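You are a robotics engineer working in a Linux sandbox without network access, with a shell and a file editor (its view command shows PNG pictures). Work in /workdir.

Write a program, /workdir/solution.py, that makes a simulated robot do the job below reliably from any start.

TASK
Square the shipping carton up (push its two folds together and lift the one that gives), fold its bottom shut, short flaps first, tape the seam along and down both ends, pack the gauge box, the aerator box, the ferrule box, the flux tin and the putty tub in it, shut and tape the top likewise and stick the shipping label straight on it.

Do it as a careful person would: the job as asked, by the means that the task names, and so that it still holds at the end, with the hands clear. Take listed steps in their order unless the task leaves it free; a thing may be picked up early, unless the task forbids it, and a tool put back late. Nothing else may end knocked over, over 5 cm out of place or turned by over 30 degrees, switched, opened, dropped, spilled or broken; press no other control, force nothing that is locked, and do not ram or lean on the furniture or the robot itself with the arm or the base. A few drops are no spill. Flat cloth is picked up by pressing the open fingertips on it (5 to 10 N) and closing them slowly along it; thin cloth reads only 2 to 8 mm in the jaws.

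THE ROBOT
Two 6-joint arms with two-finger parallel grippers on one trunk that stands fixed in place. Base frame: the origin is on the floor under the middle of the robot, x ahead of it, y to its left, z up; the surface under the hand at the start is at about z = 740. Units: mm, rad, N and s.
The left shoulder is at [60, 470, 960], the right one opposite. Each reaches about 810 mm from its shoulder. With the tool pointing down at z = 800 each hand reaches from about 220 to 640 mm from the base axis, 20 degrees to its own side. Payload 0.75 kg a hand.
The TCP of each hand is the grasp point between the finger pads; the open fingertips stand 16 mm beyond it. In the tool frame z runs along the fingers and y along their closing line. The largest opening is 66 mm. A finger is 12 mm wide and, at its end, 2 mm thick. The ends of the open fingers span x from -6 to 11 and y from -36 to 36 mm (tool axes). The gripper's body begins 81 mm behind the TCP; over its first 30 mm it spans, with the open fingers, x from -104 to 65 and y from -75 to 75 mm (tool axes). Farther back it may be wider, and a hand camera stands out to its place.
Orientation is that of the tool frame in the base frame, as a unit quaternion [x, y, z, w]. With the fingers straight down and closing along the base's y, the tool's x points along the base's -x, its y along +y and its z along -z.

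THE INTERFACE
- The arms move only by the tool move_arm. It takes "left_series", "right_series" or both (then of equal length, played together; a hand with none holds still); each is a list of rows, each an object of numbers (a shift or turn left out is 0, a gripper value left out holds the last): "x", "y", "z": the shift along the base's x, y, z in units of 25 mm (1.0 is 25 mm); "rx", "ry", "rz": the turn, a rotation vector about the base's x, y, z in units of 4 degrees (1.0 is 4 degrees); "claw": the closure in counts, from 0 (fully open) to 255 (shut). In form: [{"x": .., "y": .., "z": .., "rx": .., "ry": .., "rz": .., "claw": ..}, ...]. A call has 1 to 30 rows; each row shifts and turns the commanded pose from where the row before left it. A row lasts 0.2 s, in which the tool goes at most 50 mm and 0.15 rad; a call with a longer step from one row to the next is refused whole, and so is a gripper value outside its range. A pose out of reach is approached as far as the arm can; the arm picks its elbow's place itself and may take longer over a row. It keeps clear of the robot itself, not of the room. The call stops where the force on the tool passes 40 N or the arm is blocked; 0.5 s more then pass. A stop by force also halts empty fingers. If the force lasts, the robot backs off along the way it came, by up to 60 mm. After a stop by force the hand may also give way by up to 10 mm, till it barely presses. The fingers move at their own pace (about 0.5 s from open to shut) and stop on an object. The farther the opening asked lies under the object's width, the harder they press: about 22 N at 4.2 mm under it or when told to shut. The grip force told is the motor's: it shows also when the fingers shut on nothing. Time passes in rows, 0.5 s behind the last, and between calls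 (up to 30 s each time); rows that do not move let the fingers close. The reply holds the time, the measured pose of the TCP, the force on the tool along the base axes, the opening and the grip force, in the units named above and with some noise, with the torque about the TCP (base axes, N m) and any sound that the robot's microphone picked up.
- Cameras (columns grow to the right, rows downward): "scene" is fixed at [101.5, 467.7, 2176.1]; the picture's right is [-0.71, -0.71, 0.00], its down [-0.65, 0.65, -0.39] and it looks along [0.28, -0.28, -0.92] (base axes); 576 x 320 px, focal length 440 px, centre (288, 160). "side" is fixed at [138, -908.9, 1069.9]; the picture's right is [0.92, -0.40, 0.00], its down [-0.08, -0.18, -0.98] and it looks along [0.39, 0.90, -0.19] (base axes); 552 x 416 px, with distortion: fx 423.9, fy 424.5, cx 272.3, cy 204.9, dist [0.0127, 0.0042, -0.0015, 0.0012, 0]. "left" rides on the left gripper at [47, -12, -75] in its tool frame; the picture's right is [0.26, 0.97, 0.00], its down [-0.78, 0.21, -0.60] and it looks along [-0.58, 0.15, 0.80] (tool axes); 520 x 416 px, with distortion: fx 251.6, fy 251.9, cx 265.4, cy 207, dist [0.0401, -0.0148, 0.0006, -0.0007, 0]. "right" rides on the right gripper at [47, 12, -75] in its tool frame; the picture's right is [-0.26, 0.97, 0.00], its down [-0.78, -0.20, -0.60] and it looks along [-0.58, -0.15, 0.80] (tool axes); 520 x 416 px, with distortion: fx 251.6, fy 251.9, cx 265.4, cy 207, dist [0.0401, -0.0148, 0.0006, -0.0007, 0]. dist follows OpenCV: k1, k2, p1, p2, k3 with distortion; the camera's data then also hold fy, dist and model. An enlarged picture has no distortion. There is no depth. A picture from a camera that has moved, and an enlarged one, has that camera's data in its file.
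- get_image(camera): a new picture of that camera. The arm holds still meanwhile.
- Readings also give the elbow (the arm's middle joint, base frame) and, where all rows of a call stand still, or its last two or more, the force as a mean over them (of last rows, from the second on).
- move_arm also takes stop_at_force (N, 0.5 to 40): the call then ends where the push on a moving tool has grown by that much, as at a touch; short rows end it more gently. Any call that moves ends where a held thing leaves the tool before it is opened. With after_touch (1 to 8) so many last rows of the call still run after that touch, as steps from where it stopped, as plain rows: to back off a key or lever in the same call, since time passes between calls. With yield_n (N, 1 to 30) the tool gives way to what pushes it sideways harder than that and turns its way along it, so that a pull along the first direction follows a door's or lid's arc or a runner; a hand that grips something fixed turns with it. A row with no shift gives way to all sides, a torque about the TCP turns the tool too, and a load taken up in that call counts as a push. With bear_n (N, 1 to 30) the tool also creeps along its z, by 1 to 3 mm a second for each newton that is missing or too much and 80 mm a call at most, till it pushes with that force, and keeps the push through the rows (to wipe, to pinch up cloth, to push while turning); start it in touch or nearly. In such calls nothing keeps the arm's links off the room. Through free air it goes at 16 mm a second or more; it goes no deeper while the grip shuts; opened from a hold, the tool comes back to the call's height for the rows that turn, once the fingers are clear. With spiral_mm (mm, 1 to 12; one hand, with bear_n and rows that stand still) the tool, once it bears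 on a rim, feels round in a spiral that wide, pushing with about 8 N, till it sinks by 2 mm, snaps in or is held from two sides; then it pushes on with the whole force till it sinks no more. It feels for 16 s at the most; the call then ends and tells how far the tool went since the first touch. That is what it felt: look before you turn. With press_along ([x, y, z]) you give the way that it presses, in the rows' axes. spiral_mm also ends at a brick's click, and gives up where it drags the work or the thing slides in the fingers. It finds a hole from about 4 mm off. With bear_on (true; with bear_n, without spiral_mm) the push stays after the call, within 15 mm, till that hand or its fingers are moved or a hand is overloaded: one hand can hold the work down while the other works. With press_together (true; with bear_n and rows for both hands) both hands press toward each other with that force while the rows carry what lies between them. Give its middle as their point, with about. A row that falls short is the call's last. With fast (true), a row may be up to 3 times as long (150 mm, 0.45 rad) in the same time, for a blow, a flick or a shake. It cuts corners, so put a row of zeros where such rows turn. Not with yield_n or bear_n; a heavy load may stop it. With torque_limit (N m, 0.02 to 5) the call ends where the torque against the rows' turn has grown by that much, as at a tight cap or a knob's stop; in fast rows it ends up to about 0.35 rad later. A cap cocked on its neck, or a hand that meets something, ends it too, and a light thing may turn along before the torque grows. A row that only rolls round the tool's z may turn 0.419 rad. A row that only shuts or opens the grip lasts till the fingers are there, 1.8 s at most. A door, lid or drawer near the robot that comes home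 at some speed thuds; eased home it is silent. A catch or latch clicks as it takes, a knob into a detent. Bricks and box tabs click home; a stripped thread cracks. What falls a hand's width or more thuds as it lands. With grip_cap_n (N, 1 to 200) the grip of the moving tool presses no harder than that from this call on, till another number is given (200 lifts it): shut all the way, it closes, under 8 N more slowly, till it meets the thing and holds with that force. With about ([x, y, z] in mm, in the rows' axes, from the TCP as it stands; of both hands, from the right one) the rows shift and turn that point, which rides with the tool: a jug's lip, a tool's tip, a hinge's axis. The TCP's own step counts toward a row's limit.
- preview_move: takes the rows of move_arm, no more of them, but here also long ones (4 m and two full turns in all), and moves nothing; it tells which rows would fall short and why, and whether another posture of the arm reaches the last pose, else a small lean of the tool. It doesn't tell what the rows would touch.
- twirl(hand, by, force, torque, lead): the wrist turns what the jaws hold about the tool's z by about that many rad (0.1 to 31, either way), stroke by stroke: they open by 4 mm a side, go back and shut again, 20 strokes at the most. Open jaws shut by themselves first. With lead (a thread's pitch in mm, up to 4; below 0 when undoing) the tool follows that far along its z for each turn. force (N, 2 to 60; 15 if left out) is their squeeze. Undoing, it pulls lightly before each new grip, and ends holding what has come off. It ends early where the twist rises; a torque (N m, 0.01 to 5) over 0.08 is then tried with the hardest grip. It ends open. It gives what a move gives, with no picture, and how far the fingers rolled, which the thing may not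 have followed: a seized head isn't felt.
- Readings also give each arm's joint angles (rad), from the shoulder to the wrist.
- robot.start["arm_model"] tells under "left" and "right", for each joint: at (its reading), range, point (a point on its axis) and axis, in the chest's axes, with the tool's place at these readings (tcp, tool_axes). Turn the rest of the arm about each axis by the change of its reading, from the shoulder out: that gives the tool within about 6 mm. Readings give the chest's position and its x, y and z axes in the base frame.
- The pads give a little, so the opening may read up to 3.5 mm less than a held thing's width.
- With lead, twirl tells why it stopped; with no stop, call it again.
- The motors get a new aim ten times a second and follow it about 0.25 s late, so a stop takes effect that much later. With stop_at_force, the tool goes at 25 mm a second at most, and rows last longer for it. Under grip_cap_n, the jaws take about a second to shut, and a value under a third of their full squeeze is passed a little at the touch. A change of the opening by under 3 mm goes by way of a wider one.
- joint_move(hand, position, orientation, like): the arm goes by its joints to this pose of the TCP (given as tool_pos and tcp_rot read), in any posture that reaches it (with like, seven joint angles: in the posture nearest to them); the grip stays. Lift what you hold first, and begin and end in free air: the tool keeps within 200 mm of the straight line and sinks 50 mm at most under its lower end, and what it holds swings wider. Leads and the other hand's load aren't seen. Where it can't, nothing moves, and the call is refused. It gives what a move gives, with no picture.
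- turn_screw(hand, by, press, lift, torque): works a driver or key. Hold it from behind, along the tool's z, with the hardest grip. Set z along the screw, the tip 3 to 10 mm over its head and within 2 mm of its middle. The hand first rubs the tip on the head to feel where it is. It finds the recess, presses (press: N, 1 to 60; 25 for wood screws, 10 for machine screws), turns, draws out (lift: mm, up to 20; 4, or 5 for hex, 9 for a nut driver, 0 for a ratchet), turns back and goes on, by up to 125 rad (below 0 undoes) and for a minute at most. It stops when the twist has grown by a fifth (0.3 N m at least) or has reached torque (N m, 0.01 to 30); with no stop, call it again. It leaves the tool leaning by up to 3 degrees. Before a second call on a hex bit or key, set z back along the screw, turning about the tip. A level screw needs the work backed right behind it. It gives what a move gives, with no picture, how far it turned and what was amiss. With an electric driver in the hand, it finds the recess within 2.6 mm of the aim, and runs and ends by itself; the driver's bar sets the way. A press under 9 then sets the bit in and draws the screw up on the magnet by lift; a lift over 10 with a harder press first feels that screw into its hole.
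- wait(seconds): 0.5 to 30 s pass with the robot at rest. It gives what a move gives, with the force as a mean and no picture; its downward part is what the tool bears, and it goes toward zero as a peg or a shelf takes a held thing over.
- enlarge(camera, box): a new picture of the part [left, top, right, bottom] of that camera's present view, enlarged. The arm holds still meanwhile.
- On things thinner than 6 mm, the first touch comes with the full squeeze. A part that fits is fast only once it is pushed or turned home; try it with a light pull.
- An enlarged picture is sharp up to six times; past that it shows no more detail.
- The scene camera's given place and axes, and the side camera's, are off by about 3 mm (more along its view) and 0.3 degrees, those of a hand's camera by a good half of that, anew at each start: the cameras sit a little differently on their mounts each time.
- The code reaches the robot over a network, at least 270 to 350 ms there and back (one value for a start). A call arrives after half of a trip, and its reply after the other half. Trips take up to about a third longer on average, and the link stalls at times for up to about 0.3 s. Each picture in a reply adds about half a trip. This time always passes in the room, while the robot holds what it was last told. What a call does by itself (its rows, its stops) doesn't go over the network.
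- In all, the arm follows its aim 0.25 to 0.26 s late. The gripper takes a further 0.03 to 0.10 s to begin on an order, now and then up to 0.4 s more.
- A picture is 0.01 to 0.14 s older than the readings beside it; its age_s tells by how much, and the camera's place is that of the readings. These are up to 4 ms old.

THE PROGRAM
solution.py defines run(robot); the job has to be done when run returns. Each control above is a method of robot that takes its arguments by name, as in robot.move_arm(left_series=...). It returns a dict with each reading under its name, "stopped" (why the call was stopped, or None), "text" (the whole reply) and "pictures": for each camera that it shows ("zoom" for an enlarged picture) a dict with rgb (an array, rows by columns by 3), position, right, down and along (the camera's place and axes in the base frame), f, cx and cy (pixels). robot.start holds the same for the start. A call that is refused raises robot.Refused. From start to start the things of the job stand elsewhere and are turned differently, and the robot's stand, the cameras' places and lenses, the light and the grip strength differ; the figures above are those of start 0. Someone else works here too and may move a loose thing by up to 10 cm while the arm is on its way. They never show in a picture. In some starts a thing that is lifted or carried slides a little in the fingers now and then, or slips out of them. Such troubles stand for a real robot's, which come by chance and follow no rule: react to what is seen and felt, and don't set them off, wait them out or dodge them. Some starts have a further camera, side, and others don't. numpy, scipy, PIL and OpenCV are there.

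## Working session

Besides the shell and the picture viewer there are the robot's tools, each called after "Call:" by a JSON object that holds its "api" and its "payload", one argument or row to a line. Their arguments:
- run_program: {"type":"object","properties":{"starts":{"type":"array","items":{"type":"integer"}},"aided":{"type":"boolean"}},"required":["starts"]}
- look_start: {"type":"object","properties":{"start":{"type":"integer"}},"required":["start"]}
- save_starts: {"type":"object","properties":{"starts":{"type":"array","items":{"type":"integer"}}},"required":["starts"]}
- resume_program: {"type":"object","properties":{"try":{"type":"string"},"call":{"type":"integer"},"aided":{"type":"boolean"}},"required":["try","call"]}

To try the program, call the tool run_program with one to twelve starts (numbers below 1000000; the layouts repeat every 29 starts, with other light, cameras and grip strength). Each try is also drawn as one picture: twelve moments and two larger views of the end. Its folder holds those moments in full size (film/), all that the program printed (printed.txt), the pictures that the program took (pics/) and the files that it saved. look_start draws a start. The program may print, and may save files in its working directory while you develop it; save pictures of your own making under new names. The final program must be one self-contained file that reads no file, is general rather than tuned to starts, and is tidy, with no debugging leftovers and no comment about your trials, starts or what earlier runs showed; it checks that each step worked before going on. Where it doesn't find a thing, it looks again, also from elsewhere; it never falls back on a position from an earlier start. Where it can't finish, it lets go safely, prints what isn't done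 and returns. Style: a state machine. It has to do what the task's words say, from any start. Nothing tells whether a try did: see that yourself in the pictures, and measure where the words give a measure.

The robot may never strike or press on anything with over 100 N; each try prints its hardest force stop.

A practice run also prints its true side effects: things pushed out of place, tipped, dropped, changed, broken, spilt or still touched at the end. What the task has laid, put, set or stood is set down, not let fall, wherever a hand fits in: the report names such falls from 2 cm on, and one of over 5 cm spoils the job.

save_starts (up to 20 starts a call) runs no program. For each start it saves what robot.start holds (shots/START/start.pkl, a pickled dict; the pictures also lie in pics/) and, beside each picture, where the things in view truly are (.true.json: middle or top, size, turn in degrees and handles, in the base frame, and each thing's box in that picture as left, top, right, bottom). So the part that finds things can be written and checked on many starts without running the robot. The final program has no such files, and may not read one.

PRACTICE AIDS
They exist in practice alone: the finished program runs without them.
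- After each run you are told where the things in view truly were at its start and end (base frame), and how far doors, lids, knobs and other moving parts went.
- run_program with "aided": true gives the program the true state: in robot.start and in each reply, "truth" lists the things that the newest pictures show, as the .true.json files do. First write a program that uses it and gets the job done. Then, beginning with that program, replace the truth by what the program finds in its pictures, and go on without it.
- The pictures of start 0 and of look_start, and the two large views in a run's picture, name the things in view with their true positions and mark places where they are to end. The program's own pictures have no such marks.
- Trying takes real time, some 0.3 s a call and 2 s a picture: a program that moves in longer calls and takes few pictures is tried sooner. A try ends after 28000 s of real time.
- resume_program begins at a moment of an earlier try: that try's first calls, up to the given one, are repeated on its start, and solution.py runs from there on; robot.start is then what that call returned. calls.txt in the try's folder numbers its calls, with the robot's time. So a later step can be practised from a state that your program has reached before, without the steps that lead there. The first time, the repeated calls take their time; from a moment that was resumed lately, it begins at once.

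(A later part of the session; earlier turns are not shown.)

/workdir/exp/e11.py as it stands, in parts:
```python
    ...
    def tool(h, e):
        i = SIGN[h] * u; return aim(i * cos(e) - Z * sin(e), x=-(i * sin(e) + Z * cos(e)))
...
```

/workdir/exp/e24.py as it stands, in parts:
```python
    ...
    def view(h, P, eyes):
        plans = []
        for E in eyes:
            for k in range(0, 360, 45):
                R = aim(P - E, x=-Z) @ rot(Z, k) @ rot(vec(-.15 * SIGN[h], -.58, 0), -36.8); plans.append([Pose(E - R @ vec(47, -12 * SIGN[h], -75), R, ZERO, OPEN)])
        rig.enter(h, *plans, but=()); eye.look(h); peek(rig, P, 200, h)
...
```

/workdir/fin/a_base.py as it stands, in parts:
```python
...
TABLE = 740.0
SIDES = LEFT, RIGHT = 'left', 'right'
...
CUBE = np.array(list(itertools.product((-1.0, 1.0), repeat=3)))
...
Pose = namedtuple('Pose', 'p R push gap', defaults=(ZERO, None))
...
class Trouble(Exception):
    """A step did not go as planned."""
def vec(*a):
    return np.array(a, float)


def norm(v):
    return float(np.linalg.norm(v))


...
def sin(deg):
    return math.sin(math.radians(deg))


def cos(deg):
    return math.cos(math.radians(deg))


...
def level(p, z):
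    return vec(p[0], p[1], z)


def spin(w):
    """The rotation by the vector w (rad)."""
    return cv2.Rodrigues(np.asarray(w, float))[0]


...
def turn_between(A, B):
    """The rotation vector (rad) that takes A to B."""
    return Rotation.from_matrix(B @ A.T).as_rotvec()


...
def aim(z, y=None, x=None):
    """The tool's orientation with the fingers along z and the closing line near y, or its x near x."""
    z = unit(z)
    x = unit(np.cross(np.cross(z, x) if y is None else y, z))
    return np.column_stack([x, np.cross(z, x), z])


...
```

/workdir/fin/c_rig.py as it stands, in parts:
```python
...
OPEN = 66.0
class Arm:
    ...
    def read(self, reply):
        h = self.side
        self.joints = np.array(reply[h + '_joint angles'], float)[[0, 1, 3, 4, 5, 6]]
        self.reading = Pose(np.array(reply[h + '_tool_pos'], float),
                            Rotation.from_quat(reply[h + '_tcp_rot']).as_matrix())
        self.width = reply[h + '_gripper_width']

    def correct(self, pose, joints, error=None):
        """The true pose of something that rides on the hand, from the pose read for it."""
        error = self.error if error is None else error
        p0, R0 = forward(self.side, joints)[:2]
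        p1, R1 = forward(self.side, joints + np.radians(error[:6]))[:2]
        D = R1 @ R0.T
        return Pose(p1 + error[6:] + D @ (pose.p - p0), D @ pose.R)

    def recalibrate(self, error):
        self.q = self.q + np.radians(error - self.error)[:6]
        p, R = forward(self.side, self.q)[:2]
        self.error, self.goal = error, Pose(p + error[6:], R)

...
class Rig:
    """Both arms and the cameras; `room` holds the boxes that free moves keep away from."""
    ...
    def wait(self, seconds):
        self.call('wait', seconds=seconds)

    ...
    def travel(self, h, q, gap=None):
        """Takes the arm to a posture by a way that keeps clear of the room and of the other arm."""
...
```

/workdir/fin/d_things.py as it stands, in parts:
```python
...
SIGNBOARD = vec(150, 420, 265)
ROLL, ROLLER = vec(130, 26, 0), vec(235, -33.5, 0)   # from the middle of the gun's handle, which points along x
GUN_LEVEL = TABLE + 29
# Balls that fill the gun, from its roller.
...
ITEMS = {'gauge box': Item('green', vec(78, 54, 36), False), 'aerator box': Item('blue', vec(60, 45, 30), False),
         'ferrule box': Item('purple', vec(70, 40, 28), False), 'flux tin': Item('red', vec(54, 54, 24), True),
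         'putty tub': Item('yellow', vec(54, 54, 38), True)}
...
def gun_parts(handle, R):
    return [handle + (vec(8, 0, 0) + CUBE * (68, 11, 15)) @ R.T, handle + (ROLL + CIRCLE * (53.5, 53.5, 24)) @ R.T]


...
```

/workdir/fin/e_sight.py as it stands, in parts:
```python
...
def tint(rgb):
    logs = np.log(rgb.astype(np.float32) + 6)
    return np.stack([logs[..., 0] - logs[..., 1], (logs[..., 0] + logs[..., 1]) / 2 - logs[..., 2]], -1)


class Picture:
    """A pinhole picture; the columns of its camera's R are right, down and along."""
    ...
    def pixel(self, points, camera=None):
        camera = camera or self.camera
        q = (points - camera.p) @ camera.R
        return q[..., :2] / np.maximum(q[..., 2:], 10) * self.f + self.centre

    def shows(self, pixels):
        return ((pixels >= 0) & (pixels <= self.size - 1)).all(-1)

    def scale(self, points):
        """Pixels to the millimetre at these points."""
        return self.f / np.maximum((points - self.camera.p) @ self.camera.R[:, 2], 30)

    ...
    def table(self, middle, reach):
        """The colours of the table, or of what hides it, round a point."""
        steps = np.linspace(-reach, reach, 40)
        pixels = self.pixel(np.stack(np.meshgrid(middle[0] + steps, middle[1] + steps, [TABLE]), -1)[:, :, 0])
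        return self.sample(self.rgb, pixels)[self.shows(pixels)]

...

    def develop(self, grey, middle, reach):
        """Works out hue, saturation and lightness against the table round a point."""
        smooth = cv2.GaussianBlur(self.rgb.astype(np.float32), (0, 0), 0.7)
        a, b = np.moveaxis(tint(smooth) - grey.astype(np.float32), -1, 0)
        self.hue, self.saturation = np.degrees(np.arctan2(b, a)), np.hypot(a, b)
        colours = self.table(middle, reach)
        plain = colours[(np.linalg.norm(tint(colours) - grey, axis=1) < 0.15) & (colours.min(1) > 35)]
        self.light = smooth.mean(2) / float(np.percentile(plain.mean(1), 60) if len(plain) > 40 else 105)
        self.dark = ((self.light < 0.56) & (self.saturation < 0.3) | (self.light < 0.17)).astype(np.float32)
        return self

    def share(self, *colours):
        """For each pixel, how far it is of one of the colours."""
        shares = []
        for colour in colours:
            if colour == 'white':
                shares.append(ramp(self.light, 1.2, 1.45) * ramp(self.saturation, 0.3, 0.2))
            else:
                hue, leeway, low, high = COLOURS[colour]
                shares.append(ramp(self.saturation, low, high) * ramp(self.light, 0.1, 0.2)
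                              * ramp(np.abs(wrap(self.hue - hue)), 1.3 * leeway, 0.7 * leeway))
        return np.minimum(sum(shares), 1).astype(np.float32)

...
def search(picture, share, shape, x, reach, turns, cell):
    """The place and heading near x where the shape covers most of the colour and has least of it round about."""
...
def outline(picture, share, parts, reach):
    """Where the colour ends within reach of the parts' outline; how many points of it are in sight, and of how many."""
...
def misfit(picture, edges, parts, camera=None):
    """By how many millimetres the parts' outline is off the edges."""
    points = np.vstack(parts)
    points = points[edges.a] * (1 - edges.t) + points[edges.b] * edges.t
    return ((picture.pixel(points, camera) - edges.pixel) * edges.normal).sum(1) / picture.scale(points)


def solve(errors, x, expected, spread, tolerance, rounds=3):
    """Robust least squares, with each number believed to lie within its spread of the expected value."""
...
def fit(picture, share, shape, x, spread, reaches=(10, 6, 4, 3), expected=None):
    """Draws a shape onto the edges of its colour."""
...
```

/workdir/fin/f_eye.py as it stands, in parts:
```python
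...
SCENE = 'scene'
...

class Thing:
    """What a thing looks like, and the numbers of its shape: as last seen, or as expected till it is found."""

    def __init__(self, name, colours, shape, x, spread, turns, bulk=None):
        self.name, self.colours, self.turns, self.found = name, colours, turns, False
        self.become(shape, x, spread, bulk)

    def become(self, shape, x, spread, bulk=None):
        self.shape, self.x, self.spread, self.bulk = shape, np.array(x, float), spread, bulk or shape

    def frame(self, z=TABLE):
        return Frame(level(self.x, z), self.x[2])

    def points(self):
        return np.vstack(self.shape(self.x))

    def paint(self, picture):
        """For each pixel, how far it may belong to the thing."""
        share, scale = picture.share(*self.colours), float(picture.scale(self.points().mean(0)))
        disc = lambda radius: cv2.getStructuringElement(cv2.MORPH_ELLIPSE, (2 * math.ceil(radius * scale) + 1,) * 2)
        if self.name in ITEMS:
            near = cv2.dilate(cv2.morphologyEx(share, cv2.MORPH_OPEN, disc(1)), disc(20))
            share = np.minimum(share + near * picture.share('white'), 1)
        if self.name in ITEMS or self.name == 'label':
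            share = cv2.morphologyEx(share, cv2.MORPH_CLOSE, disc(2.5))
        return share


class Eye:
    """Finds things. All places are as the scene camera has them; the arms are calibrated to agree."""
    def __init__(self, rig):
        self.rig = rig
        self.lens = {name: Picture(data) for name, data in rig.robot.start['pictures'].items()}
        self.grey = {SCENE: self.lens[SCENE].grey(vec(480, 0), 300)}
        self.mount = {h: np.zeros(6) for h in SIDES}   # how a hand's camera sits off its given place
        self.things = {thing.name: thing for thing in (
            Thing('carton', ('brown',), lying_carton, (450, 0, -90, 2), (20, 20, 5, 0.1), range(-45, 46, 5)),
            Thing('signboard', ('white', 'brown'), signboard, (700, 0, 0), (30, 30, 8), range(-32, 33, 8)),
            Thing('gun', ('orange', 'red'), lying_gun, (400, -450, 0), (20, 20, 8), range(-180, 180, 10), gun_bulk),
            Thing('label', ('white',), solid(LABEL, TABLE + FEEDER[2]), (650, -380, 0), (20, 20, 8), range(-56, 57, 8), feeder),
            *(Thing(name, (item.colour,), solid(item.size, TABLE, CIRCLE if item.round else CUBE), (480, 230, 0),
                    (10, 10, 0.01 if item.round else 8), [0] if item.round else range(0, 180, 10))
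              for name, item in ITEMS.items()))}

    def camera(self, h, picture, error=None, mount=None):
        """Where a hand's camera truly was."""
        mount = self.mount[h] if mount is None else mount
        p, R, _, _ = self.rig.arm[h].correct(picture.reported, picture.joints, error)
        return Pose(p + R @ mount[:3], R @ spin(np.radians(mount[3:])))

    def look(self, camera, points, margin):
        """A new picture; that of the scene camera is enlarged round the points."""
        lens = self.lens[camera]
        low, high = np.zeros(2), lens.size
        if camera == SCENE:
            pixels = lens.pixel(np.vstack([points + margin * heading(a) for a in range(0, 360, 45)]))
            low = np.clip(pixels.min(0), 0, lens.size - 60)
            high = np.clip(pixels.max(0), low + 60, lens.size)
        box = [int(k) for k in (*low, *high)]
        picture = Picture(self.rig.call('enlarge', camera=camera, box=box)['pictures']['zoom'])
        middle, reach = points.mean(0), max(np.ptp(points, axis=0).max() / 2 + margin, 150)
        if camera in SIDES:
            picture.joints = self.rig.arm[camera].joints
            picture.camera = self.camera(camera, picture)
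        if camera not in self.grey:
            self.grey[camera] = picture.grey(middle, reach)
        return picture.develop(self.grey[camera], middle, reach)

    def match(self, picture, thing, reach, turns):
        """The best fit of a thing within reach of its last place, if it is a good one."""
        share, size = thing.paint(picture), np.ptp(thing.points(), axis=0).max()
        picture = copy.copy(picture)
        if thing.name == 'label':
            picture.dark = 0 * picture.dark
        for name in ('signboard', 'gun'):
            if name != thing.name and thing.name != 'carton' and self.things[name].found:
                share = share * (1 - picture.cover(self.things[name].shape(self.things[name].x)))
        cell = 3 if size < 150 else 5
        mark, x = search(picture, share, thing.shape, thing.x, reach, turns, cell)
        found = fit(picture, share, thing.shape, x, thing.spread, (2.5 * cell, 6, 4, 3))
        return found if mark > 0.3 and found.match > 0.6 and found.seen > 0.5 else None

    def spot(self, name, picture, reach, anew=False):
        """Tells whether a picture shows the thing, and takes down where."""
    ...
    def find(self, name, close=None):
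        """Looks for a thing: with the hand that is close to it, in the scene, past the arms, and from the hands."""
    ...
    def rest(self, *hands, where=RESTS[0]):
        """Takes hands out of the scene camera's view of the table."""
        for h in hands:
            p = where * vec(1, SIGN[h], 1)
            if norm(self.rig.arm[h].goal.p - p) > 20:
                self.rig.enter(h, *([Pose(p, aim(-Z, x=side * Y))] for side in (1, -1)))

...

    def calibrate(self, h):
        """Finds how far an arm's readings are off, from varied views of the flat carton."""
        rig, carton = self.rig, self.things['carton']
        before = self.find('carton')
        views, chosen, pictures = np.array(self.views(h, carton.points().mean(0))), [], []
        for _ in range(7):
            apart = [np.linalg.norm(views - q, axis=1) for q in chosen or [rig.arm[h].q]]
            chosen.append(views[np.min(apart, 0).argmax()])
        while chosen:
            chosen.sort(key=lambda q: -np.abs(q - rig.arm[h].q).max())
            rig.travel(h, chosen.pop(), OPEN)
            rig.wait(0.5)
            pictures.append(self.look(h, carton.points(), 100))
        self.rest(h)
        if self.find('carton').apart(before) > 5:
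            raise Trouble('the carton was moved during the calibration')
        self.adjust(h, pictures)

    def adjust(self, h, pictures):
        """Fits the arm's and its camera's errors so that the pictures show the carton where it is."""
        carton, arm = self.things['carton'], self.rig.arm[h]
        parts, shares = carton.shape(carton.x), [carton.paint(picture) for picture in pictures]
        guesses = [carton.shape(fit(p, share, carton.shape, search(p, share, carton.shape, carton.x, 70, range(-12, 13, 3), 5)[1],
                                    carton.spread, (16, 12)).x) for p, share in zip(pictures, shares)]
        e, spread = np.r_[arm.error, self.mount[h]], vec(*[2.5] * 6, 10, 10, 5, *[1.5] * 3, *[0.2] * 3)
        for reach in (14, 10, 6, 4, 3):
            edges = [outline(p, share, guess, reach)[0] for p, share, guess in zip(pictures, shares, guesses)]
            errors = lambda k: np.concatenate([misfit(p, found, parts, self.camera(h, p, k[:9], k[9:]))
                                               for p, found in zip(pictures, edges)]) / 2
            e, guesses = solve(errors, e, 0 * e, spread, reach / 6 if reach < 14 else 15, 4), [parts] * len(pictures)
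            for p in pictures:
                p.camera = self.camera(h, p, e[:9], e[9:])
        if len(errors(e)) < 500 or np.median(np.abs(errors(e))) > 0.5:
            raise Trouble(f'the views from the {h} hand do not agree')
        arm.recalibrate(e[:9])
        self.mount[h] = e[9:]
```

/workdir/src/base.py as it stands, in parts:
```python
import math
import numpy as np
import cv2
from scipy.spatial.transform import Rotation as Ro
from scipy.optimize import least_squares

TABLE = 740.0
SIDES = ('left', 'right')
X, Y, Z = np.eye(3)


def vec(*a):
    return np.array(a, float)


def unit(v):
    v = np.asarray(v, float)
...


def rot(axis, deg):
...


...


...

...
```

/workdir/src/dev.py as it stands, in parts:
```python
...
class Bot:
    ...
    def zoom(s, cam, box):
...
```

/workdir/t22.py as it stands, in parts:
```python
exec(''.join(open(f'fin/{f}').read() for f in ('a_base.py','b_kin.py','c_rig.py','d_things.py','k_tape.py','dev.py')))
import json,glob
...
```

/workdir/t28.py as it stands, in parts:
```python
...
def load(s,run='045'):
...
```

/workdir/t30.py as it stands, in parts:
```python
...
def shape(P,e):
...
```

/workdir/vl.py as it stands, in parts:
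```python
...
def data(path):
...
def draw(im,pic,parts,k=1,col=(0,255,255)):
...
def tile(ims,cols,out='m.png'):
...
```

View /workdir/m.png

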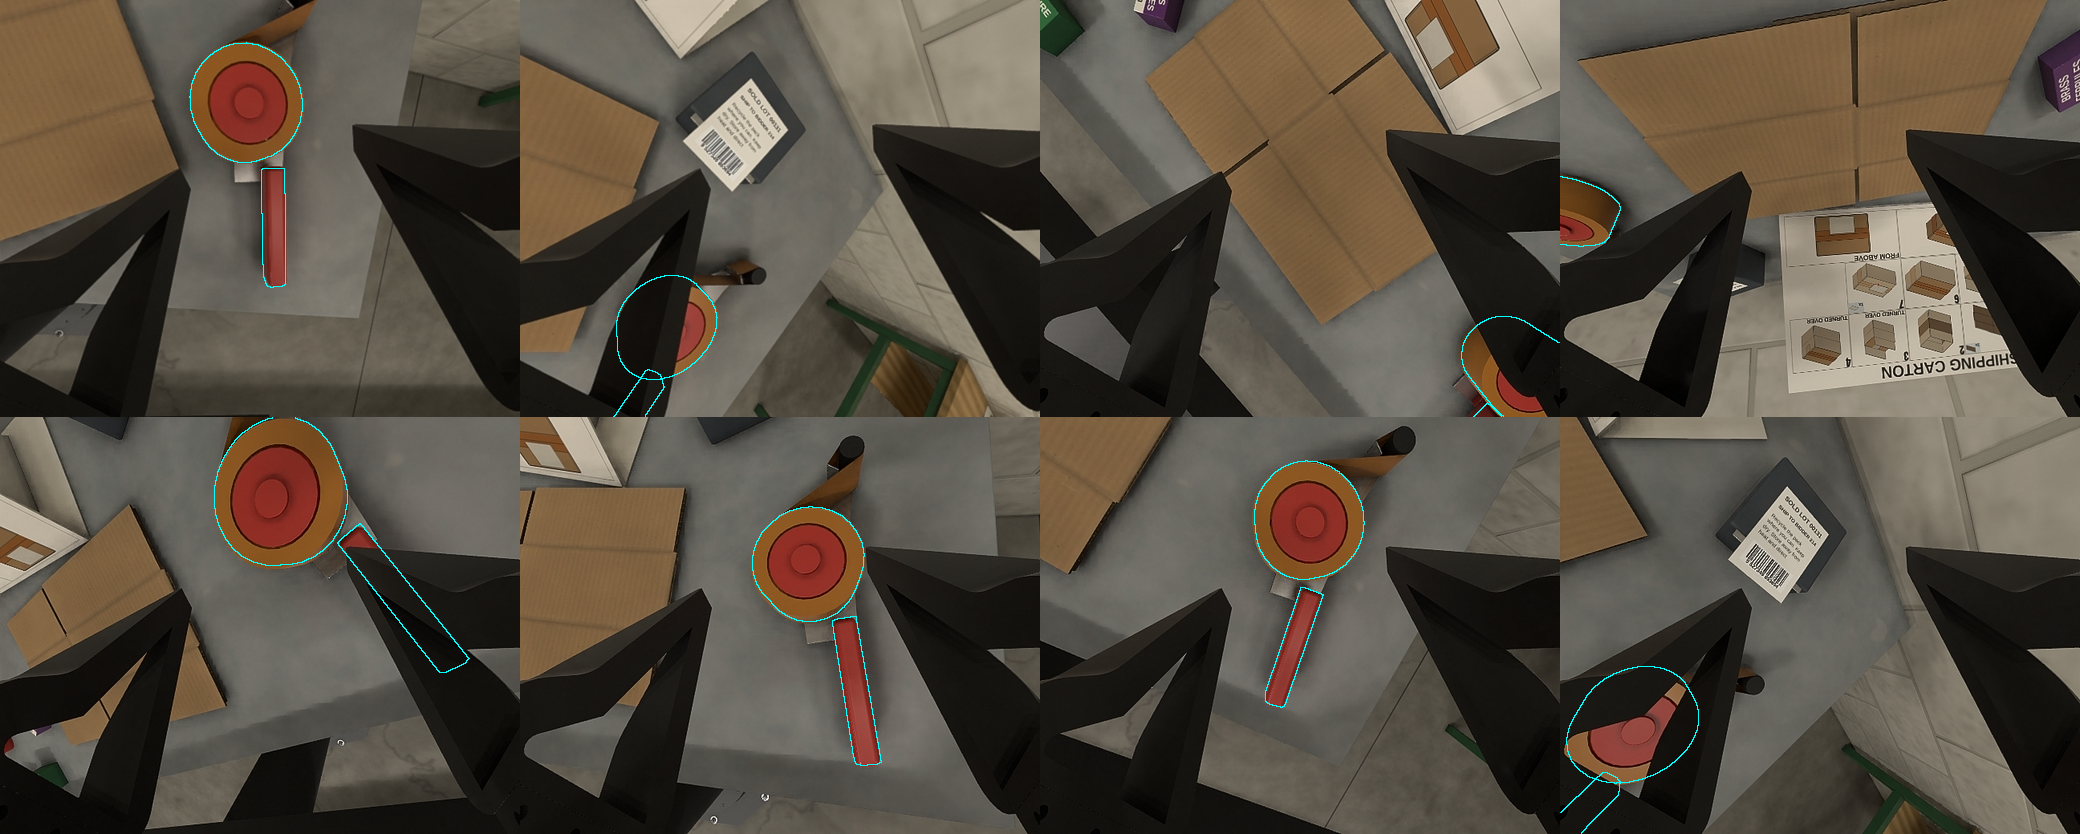

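```bash
cd /workdir; cat > ed.py <<'E'
def sub(f,a,b):
    f='/workdir/fin/'+f; s=open(f).read(); assert s.count(a)==1,(f,a,s.count(a)); open(f,'w').write(s.replace(a,b))
def cut(f,a,b,new):
    f='/workdir/fin/'+f; s=open(f).read(); i=s.index(a); j=s.index(b,i) if b else len(s); open(f,'w').write(s[:i]+new+s[j:])
E
python3 - <<'E'
from ed import *
sub('d_things.py',"ROLL, ROLLER = vec(130, 26, 0), vec(235, -33.5, 0)   # from the middle of the gun's handle, which points along x\n",
"""ROLL, ROLLER = vec(131.5, 26, 0), vec(235, -33.5, 0)   # from the middle of the gun's handle, which points along x
HANDLE = np.vstack([vec(8, 0, 0) + CUBE * (63, *half) for half in ((11, 12), (7, 16))])
""")
sub('d_things.py',"handle + (vec(8, 0, 0) + CUBE * (68, 11, 15)) @ R.T,","handle + HANDLE @ R.T,")
cut('e_sight.py','    def develop(','    def share(','''    def lightness(self, grey, middle, reach, usual):
        """The table's lightness round a point."""
        colours = self.table(middle, reach)
        plain = colours[(np.linalg.norm(tint(colours) - grey, axis=1) < 0.15) & (colours.min(1) > 35)]
        return float(np.percentile(plain.mean(1), 60)) if len(plain) > 40 else usual

    def develop(self, grey, lightness):
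        """Works out hue, saturation and lightness against the table's."""
        smooth = cv2.GaussianBlur(self.rgb.astype(np.float32), (0, 0), 0.7)
        a, b = np.moveaxis(tint(smooth) - grey.astype(np.float32), -1, 0)
        self.hue, self.saturation, self.light = np.degrees(np.arctan2(b, a)), np.hypot(a, b), smooth.mean(2) / lightness
        self.dark = ((self.light < 0.56) & (self.saturation < 0.3) | (self.light < 0.17)).astype(np.float32)
        return self

''')
sub('f_eye.py',"        self.grey = {SCENE: self.lens[SCENE].grey(vec(480, 0), 300)}\n","""        self.table = {}   # its tint and lightness in each camera
        self.gauge(SCENE, self.lens[SCENE], vec(480, 0), 300)
""")
sub('f_eye.py',"""        self.things = {""","""        tool = rig.arm[RIGHT].reading
        self.seat = Pose((self.lens[RIGHT].reported.p - tool.p) @ tool.R, tool.R.T @ self.lens[RIGHT].reported.R)
        self.things = {""")
cut('f_eye.py','    def camera(','    def look(','''    def gauge(self, camera, picture, middle, reach):
        grey = picture.grey(middle, reach)
        self.table[camera] = grey, picture.lightness(grey, middle, reach, 105.0)

    def camera(self, h, picture, error=None, mount=None):
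        """Where a hand's camera truly was."""
        return remounted(self.rig.arm[h].correct(picture.reported, picture.joints, error),
                         self.mount[h] if mount is None else mount)

''')
sub('f_eye.py','''class Thing:''','''def remounted(camera, by):
    return Pose(camera.p + camera.R @ by[:3], camera.R @ spin(np.radians(by[3:])))


class Thing:''')
cut('f_eye.py','        if camera not in self.grey:','    def match(','''        if camera not in self.table:
            self.gauge(camera, picture, middle, reach)
        grey, usual = self.table[camera]
        return picture.develop(grey, min(max(picture.lightness(grey, middle, reach, usual), 0.7 * usual), 1.15 * usual))

''')
sub('f_eye.py','''        share, size = thing.paint(picture), np.ptp(thing.points(), axis=0).max()
        picture = copy.copy(picture)
        if thing.name == 'label':
            picture.dark = 0 * picture.dark
''','''        (picture, share), size = thing.paint(picture), np.ptp(thing.points(), axis=0).max()
''')
sub('f_eye.py','''        """For each pixel, how far it may belong to the thing."""''','''        """The picture as it is to be read for this thing, and how far each pixel may belong to it."""''')
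sub('f_eye.py','''disc(2.5))
        return share''','''disc(2.5))
        if self.name == 'label':   # what is dark round it is its feeder, not an arm
            picture = copy.copy(picture)
            picture.dark = 0 * picture.dark
        return picture, share''')
cut('f_eye.py','    def calibrate(',None,'''    def calibrate(self, h):
        """Finds how far an arm's readings are off, from varied views of the flat carton and of what lies beside it."""
        rig, carton = self.rig, self.things['carton']
        before = self.find('carton')
        beside = [thing.points().mean(0) for thing in self.things.values()
                  if thing.found and thing.name in (ITEMS if h == LEFT else ('gun', 'label'))]
        chosen, pictures = [], []
        for target, count in ((carton.points().mean(0), 5), (np.mean(beside or [carton.points().mean(0)], 0), 3)):
            views = np.array(self.views(h, target))
            for _ in range(count):
                apart = [np.linalg.norm(views - q, axis=1) for q, _ in chosen or [(rig.arm[h].q, None)]]
                chosen.append((views[np.min(apart, 0).argmax()], count == 5))
        while chosen:
            chosen.sort(key=lambda view: -np.abs(view[0] - rig.arm[h].q).max())
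            q, centred = chosen.pop()
            rig.travel(h, q, OPEN)
            rig.wait(0.5)
            pictures.append((self.look(h, carton.points(), 100), centred))
        self.rest(h)
        if self.find('carton').apart(before) > 5:
            raise Trouble('the carton was moved during the calibration')
        self.adjust(h, pictures)

    def adjust(self, h, pictures):
        """Fits the errors of an arm and of its camera so that the pictures show the things where they are."""
        carton, arm = self.things['carton'], self.rig.arm[h]
        things = [thing for thing in self.things.values() if thing.found and thing.name != 'signboard']
        shapes = {thing: thing.shape(thing.x) for thing in things}
        painted = {(p, thing): thing.paint(p) for p, _ in pictures for thing in things}
        edges = {}
        for p in (p for p, centred in pictures if centred):
            x = search(*painted[p, carton], carton.shape, carton.x, 70, range(-12, 13, 3), 5)[1]
            x = fit(*painted[p, carton], carton.shape, x, carton.spread, (16, 12)).x
            edges[p, carton] = outline(*painted[p, carton], carton.shape(x), 14)[0]

        def errors(k):
            cameras = {p: self.camera(h, p, k[:9], k[9:15]) for p, _ in pictures}
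            shapes[carton] = carton.shape(carton.x + vec(0, 0, k[15], 0))
            return np.concatenate([misfit(p, found, shapes[thing], cameras[p]) for (p, thing), found in edges.items()]) / 2

        spread = vec(*[2.5] * 6, 8, 8, 4, *[1.5] * 3, *[0.2] * 3, 0.4)
        e = solve(errors, 0 * spread, 0 * spread, spread, 15, 4)
        for reach in (12, 8, 6, 4, 3):
            for (p, thing), (shown, share) in painted.items():
                p.camera = shown.camera = self.camera(h, p, e[:9], e[9:15])
                if (p, thing) in edges or reach < 10 and p.shows(p.pixel(thing.points().mean(0))):
                    edges[p, thing] = outline(shown, share, shapes[thing], reach)[0]
            e = solve(errors, e, 0 * e, spread, reach / 6)
        if len(errors(e)) < 500 or np.median(np.abs(errors(e))) > 0.6:
            raise Trouble(f'the views from the {h} hand do not agree')
        arm.recalibrate(e[:9])
        self.mount[h] = e[9:15]

    def held_gun(self, axes, grip):
        """The roller's place and the gun's axes in the right tool's, if it was gripped with these axes at this point."""
        picture = self.look(RIGHT, np.array([level(self.rig.arm[RIGHT].goal.p, TABLE)]), 200)
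        picture.camera = remounted(self.seat, self.mount[RIGHT])
        shares, spread = (picture.share('red'), picture.share('orange')), vec(8, 1, 5, 1.5, 8, 1.5)

        def seat(x):
            R = axes @ spin(np.radians(x[3:]))
            return R @ (x[:3] - grip), R

        fits = []
        for droop in (2, 12, 22, 32):
            x = expected = vec(0, 0, 0, 0, droop, 0)
            for reach in (10, 8, 6, 4, 3, 2):
                edges = [outline(picture, share, [part], reach)[0] for share, part in zip(shares, gun_parts(*seat(x)))]
                errors = lambda k: np.concatenate([misfit(picture, found, [part])
                                                   for found, part in zip(edges, gun_parts(*seat(k)))])
                x = solve(errors, x, expected, spread, reach / 4)
            fits.append((np.clip(1 - np.abs(errors(x)), 0, 1).sum(), x))
        mark, x = max(fits, key=lambda found: found[0])
        if mark < 20:
            raise Trouble('the tape gun is not to be seen in the fingers')
        handle, R = seat(x)
        return handle + R @ ROLLER, R
''')
E
cat > t31.py <<'E'
from t28 import *
st=pickle.load(open('shots/15/start.pkl','rb')); rig=Rig(types.SimpleNamespace(start=st)); eye=Eye(rig); ims=[]
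P=Picture(data('data/p036/535_right.png')); eye.gauge(RIGHT,P,vec(400,-470),200)
axes=aim(X*cos(48)-Z*sin(48),x=X).T
for n in (543,554,563,572,577,581):
    P=Picture(data(f'data/p036/{n}_right.png')).develop(*eye.table[RIGHT]); eye.look=lambda *a:P; t0=time.time()
    p,R=eye.held_gun(axes,vec(40,0,-2)); print(n,p,np.degrees(turn_between(np.eye(3),axes.T@R)),(R.T@-p+ROLLER),round(time.time()-t0,1))
    im=P.rgb.copy(); [draw(im,P,[k]) for k in gun_parts(p-R@ROLLER,R)]; ims.append(im)
tile(ims,3)
# calibration again, offline
for s in (1,17):
    rig,eye,pics=load(s); S=pickle.load(open(f'data/cal045_{s}.pkl','rb')); true={n:t.x.copy() for n,t in eye.things.items()}
    for f in sorted(glob.glob(f'data/p045_{s}/*zoom.png')):
        P=Picture(data(f))
        if P.size[0]!=520:
            P.develop(*eye.table[SCENE])
            for n,t in eye.things.items():
                if n!='signboard' and P.shows(P.pixel(t.points())).all() and P.f>600: eye.spot(n,P,20)
    print(s,{n[:3]:(t.x-true[n])[:3].round(1).tolist() for n,t in eye.things.items()})
    for h in SIDES:
        eye.gauge(h,pics[h][0],eye.things['carton'].x,300); L=[]
        for i,P in enumerate(pics[h]):
            if P.name in('017','135'): continue
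            P.camera=P.reported; L.append((P.develop(*eye.table[h]),i<6))
        t0=time.time(); eye.adjust(h,L[:5]+L[7:10]); print(h,rig.arm[h].error.round(2).tolist(),eye.mount[h],round(time.time()-t0,1)); out=[]
        for P,_ in L[7:]:
            P.camera=eye.camera(h,P)
            for n,t in eye.things.items():
                x=t.x.copy()
                if n not in('carton','signboard') and P.scale(t.points()[0])>1 and P.shows(P.pixel(t.points())).mean()>.8 and eye.spot(n,P,20): out.append(f'{n[:3]}{(t.x-x)[:2]}'); t.x=x
        print(*out)
E
python3 t31.py
```

```text
543 [128.7  35.1 153.5] [ 0.   8.7 -0.2] [34.6  0.9 -2.4] 0.2
554 [137.8  26.8 158.8] [1.1 7.6 2.1] [25.9  1.4 -2.6] 0.2
563 [139.3  28.4 157.5] [0.8 6.6 1.7] [25.7  1.2 -0.8] 0.3
572 [123.6  38.3 172.1] [-0.1 12.9 -1.2] [22.4  0.5 -2.4] 0.3
577 [121.2  38.3 172.1] [-0.1 13.6 -1.2] [23.7  0.4 -2.7] 0.3
581 [132.4  47.1 167.2] [-0.4 10.  -3.6] [19.3  0.2 -1.3] 0.3
1 {'car': [2.7, -1.0, -0.5], 'sig': [0.0, 0.0, 0.0], 'gun': [0.0, 0.0, 0.0], 'lab': [2.0, -0.8, 0.1], 'gau': [2.3, 3.1, -0.2], 'aer': [1.0, 1.6, 0.3], 'fer': [2.0, 1.7, 0.4], 'flu': [2.4, 3.2, 0.0], 'put': [1.5, 2.5, 0.0]}
left [-0.47, 0.38, -0.53, 0.28, 1.37, 1.31, 2.33, -2.5, 0.45] [ 0.5 -1.9  3.  -0.1  0.  -0. ] 11.7
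aer[ 2.8 -1.8] fer[-0.3  0.9] flu[-0.5 -0.5] put[ 0.1 -2.1]
right [1.14, 0.34, -0.23, -3.87, 0.66, 3.75, 4.23, 1.64, 1.02] [-1.7  0.1  2.2  0.1 -0.   0. ] 9.5
gun[ 2.5 -2.2] lab[-1.9 -0.2]
17 {'car': [0.7, 0.4, -0.8], 'sig': [0.0, 0.0, 0.0], 'gun': [-3.4, 1.0, -0.3], 'lab': [-1.5, -0.5, -0.5], 'gau': [4.0, 0.7, 0.6], 'aer': [2.7, 1.2, -0.9], 'fer': [3.7, -0.9, -5.4], 'flu': [4.1, 0.3, -0.0], 'put': [3.3, -0.2, 0.0]}
left [-0.28, -0.36, -0.06, 2.42, -0.64, 0.49, 0.57, 3.85, -1.08] [ 0.7  0.3  0.9 -0.1 -0.  -0. ] 11.0
gau[-0.8 -0.5] aer[-0.  -1.6] aer[ 1.2 -1.4] flu[1.3 0.2] fer[-1.5  0.2] flu[ 0.3 -1.8] flu[ 0.8 -2.6] put[ 0.7 -2. ]
right [-0.63, -0.22, -0.34, 0.81, 0.94, -3.4, -3.1, 3.4, -1.69] [-0.1 -0.9 -0.4  0.  -0.1 -0.1] 2.9
gun[-0.2  0.4] gun[0.4 0.1]
```

View /workdir/m.png

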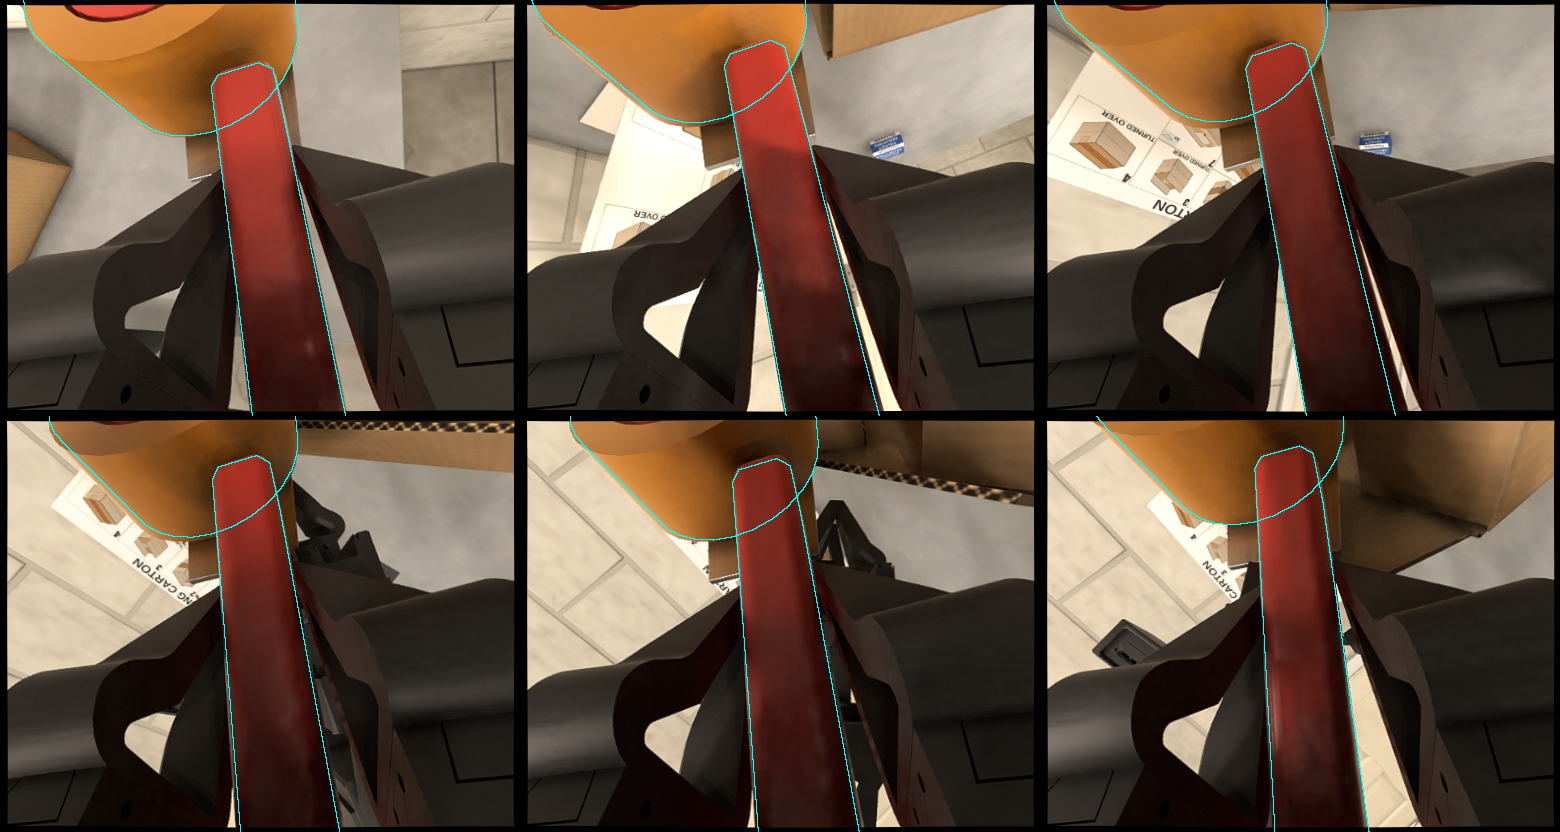

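```bash
cd /workdir
grep -n "def frame" -A3 exp/*.py | head -8; grep -n "spread(\|stand(\|place(" exp/e*.py runs/016*/solution.py runs/018*/solution.py | cut -c1-260; cut -c1-250 runs/016_start15/printed.txt | head -40; grep -n "def pt" -A2 src/*.py; grep -n "COMPL\|2\.5" src/base.py | cut -c1-200
```

```text
exp/e6.py:1:def frame(b):
exp/e6.py-2-    t = b.truth['shipping carton']; yaw = math.radians(t['yaw']); u = vec(math.cos(yaw), math.sin(yaw), 0)
exp/e6.py-3-    return vec(*t['centre'][:2], TABLE), u, np.cross(Z, u)
exp/e6.py-4-def tip(p, R, F=(0, 0, 0), d=16): return (p - R[:, 2] * d, R, np.array(F, float))
exp/e10.py:5:        place(b, vec(390, -140, TABLE), -57); short2(b, top=124); longs(b); hold(b); take_gun(b, 52); tape(b, -25)
exp/e25.py:9:        out.append(' '.join(map(str, [tag, *(top.of(p.p + p.R @ A.point) * vec(-1, 1, 1)).round().astype(int), *rig.heard])).replace('snap', 'SNAP'))
runs/016_start15/solution.py:326:def spread(b, forces, top, hold, S=50):
runs/016_start15/solution.py:354:def stand(b, C1, a1, over=138):
runs/016_start15/solution.py:379:def place(b, C1, a1):
runs/016_start15/solution.py:444:        spread(b, *[((9, 13, 16), 80, 30), ((6, 11, 16), 110, 0), ((13, 16), 80, 0)][k])
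runs/016_start15/solution.py:445:        stand(b, vec(380, -30, TABLE), -92)
runs/016_start15/solution.py:447:        place(b, vec(390, -125, TABLE), -70); short2(b, k == 0); longs(b); hold(b); take_gun(b, (88, 75, 88)[k]); tape(b)
runs/016_start18/solution.py:326:def spread(b, forces, top, hold, S=50):
runs/016_start18/solution.py:354:def stand(b, C1, a1, over=138):
runs/016_start18/solution.py:379:def place(b, C1, a1):
runs/016_start18/solution.py:444:        spread(b, *[((9, 13, 16), 80, 30), ((6, 11, 16), 110, 0), ((13, 16), 80, 0)][k])
runs/016_start18/solution.py:445:        stand(b, vec(380, -30, TABLE), -92)
runs/016_start18/solution.py:447:        place(b, vec(390, -125, TABLE), -70); short2(b, k == 0); longs(b); hold(b); take_gun(b, (88, 75, 88)[k]); tape(b)
runs/016_start7/solution.py:326:def spread(b, forces, top, hold, S=50):
runs/016_start7/solution.py:354:def stand(b, C1, a1, over=138):
runs/016_start7/solution.py:379:def place(b, C1, a1):
runs/016_start7/solution.py:444:        spread(b, *[((9, 13, 16), 80, 30), ((6, 11, 16), 110, 0), ((13, 16), 80, 0)][k])
runs/016_start7/solution.py:445:        stand(b, vec(380, -30, TABLE), -92)
runs/016_start7/solution.py:447:        place(b, vec(390, -125, TABLE), -70); short2(b, k == 0); longs(b); hold(b); take_gun(b, (88, 75, 88)[k]); tape(b)
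runs/018_start15/solution.py:326:def spread(b, forces, top, hold, S=50):
runs/018_start15/solution.py:354:def stand(b, C1, a1, over=138):
runs/018_start15/solution.py:379:def place(b, C1, a1):
runs/018_start15/solution.py:452:        place(b, vec(390, -140, TABLE), -57); short2(b, top=124); longs(b); hold(b); take_gun(b, 52); tape(b, -25)
enter left 0 [ 0.47  0.48  1.57 -2.33 -0.88  0.06] 0.18
enter right 0 [ 0.    0.43  1.58  0.56  1.22 -1.84] 0.19
[10] pushed9 r p[ 507. -351.  783.] e[ 1. -1. -4.] r[ 1.  3. -1.] F[ -1. -10.  -6.] T[-0. -0. -0.] w66.0
    lw=9 [[487.0, -57.0, 742.0], -87.0, 0]
[12] arc r p[ 507. -215.  920.] e[ 8.  3. 17.] r[2. 1. 0.] F[-4. -5.  9.] T[0.1 0.4 0.2] w65.9
    lw=84 [[492.0, -60.0, 743.0], -85.0, 1]
    lw=32 [[484.0, -65.0, 742.0], -88.0, 0]
enter left 0 [ 1.4   0.59  1.58 -1.42  1.01  1.1 ] 0.2
[22] in l p[357. -45. 809.] e[-0. -0.  5.] r[ 1.  1. -0.] F[-3.  8.  4.] T[-0.1 -0.   0.1] w47.9
    lw=32 [[484.0, -65.0, 742.0], -88.0, 0]
[25] shut l p[372. -31. 825.] e[2. 2. 4.] r[ 2.  0. -0.] F[ 0. -7. -4.] T[ 0.1 -0.2  0.2] w4.6
[26] raised l p[373.  13. 856.] e[3. 1. 6.] r[2. 1. 0.] F[ 1. -2.  3.] T[0.2 0.1 0.1] w2.6
    lb=-7 lw=60 [[491.0, -67.0, 744.0], -95.0, 2]
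enter right 0 [ 1.04  0.1   2.85 -2.48  1.27  0.36] 0.02
[33] both l p[370.  12. 854.] e[-0. -0.  5.] r[ 2.  1. -0.] F[-1.  1.  3.] T[ 0.  -0.1  0.2] w2.6
[33] both r p[ 376. -248.  829.] e[-7.  4. -3.] r[-0.  1. -0.] F[1. 4. 4.] T[ 0.1  0.2 -0.4] w3.1
    lb=-8 lw=60 rb=-15 [[490.0, -71.0, 744.0], -94.0, 1]
[35] half l p[ 382.   57. 1009.] e[ 1. -1.  3.] r[2. 1. 0.] F[-1.  0. -5.] T[ 0.1 -0.   0.1] w2.6
[35] half r p[ 365. -205.  990.] e[-6.  3. -8.] r[-1.  1. -1.] F[-4. -3. -3.] T[-0.1 -0.2 -0.4] w2.4
    lb=-10 lw=66 rb=-13 [[386.0, -41.0, 843.0], -93.0, 45]
[37] hang l p[ 418.  109. 1008.] e[ 4.  1. 11.] r[1. 1. 0.] F[-6.  9.  1.] T[ 0.3  0.1 -0.3] w3.0
[37] hang r p[ 402. -158.  992.] e[-2.  1. -8.] r[-1.  1. -1.] F[-9. -7. -3.] T[-0.4 -0.4 -0.1] w2.5
    lb=-13 lw=87 rb=-8 [[303.0, -28.0, 878.0], -90.0, 88]
[39] over l p[ 499.   82. 1005.] e[9. 6. 8.] r[1. 1. 1.] F[-12.  13.  -2.] T[ 0.2  0.  -0.2] w3.5
[39] over r p[ 321. -121.  986.] e[ -5.   2. -13.] r[-2.  1. -0.] F[ 5.  3. -2.] T[-0.4  0.1  0.1] w2.7
    lb=-11 lw=135 rb=-7 [[301.0, -29.0, 878.0], -133.0, 89]
    lb=-2 lw=87 rb=-4 [[302.0, -18.0, 876.0], -89.0, 90]
MARK upright 45
    lb=-2 lw=87 rb=-4 [[302.0, -18.0, 876.0], -89.0, 90]
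enter left 0 [0.79 0.16 1.48 0.07 1.2  0.77] 0.28
enter right 0 [0.72 0.07 1.6  0.07 1.17 0.76] 0.19
[53] regrip l p[386. 113. 985.] e[-2.  3.  1.] r[2. 1. 0.] F[-2.  3.  0.] T[-0.1 -0.   0.1] w0.0
[53] regrip r p[ 390. -154.  980.] e[-1. -2. -4.] r[-1.  1.  0.] F[-1. -1.  2.] T[-0.  -0.  -0.1] w0.1
    bb=-2 bt=1 lw=78 rb=-4 [[268.0, -222.0, 876.0], -72.0, 90]
MARK placed 57
    bb=-2 bt=1 lw=78 rb=-4 [[268.0, -222.0, 876.0], -72.0, 90]
enter left 0 [ 1.08  0.18  1.57  0.33  0.46 -0.4 ] -1.07
enter right 0 [-0.16  0.16  1.6   0.86  1.83 -2.01] 0.23
quick
    bb=-2 bt=1 fb=-2 lb=48 lw=88 rb=46 [[268.0, -236.0, 876.0], -75.0, 90]
src/dev.py:162:def pt(p, R, q, F=(0, 0, 0)): return (p - R @ np.array(q, float), R, np.array(F, float))
src/dev.py-163-sin = lambda a: math.sin(math.radians(a)); cos = lambda a: math.cos(math.radians(a))
src/dev.py-164-up = lambda w, d: (w[0] + d * Z, w[1])
```

```bash
cd /workdir; sed -n '/^def run/,$p' runs/018_start15/solution.py | cut -c1-250; for r in 018 020 021 035; do echo $r; grep -o "lw=[0-9]*" runs/${r}_start15/printed.txt | tr '\n' ' '; echo; done; grep -h "lw=" runs/016_start18/printed.txt | head -12 | cut -c1-120;  grep -n "F *\*\|stiff\|SOFT" src/base.py | cut -c1-220
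```

```text
def run(robot):
    global RESUME
    RESUME = ('016_start15', 'upright') if not DRY else None; b = Bot(robot)
    try:
        place(b, vec(390, -140, TABLE), -57); short2(b, top=124); longs(b); hold(b); take_gun(b, 52); tape(b, -25)
    finally: b.save()
DRY = False
018
lw=86 lw=90 lw=90 lw=88 lw=88 lw=88 lw=88 lw=88 lw=88 lw=88 lw=88 lw=88 lw=88 lw=90 lw=89 lw=90 lw=90 lw=90 lw=90 lw=88 lw=88 lw=88 lw=88 lw=88 lw=88 lw=88 lw=88 lw=88 lw=88 lw=88 
020
lw=90 lw=88 lw=88 lw=89 lw=89 lw=88 lw=88 
021
lw=88 lw=88 lw=88 lw=88 lw=88 lw=88 lw=88 lw=88 lw=89 lw=88 lw=88 lw=88 lw=89 lw=88 lw=88 lw=88 lw=89 lw=90 lw=89 lw=89 lw=89 
035
lw=90 lw=90 lw=90 lw=90 lw=90 lw=90 lw=90 lw=90 lw=90 lw=90 lw=90 
    lw=9 [[456.0, -45.0, 742.0], -96.0, 0]
    lw=135 [[457.0, -114.0, 756.0], -95.0, 7]
    lw=83 [[450.0, -111.0, 742.0], -96.0, 0]
    lw=71 [[446.0, -111.0, 742.0], -94.0, 0]
    lw=71 [[446.0, -111.0, 742.0], -94.0, 0]
    lw=71 [[446.0, -111.0, 742.0], -94.0, 0]
    lw=71 [[446.0, -111.0, 742.0], -94.0, 0]
    lw=71 [[446.0, -111.0, 742.0], -94.0, 0]
    lw=71 [[446.0, -111.0, 742.0], -94.0, 0]
    lw=71 [[446.0, -111.0, 742.0], -94.0, 0]
```

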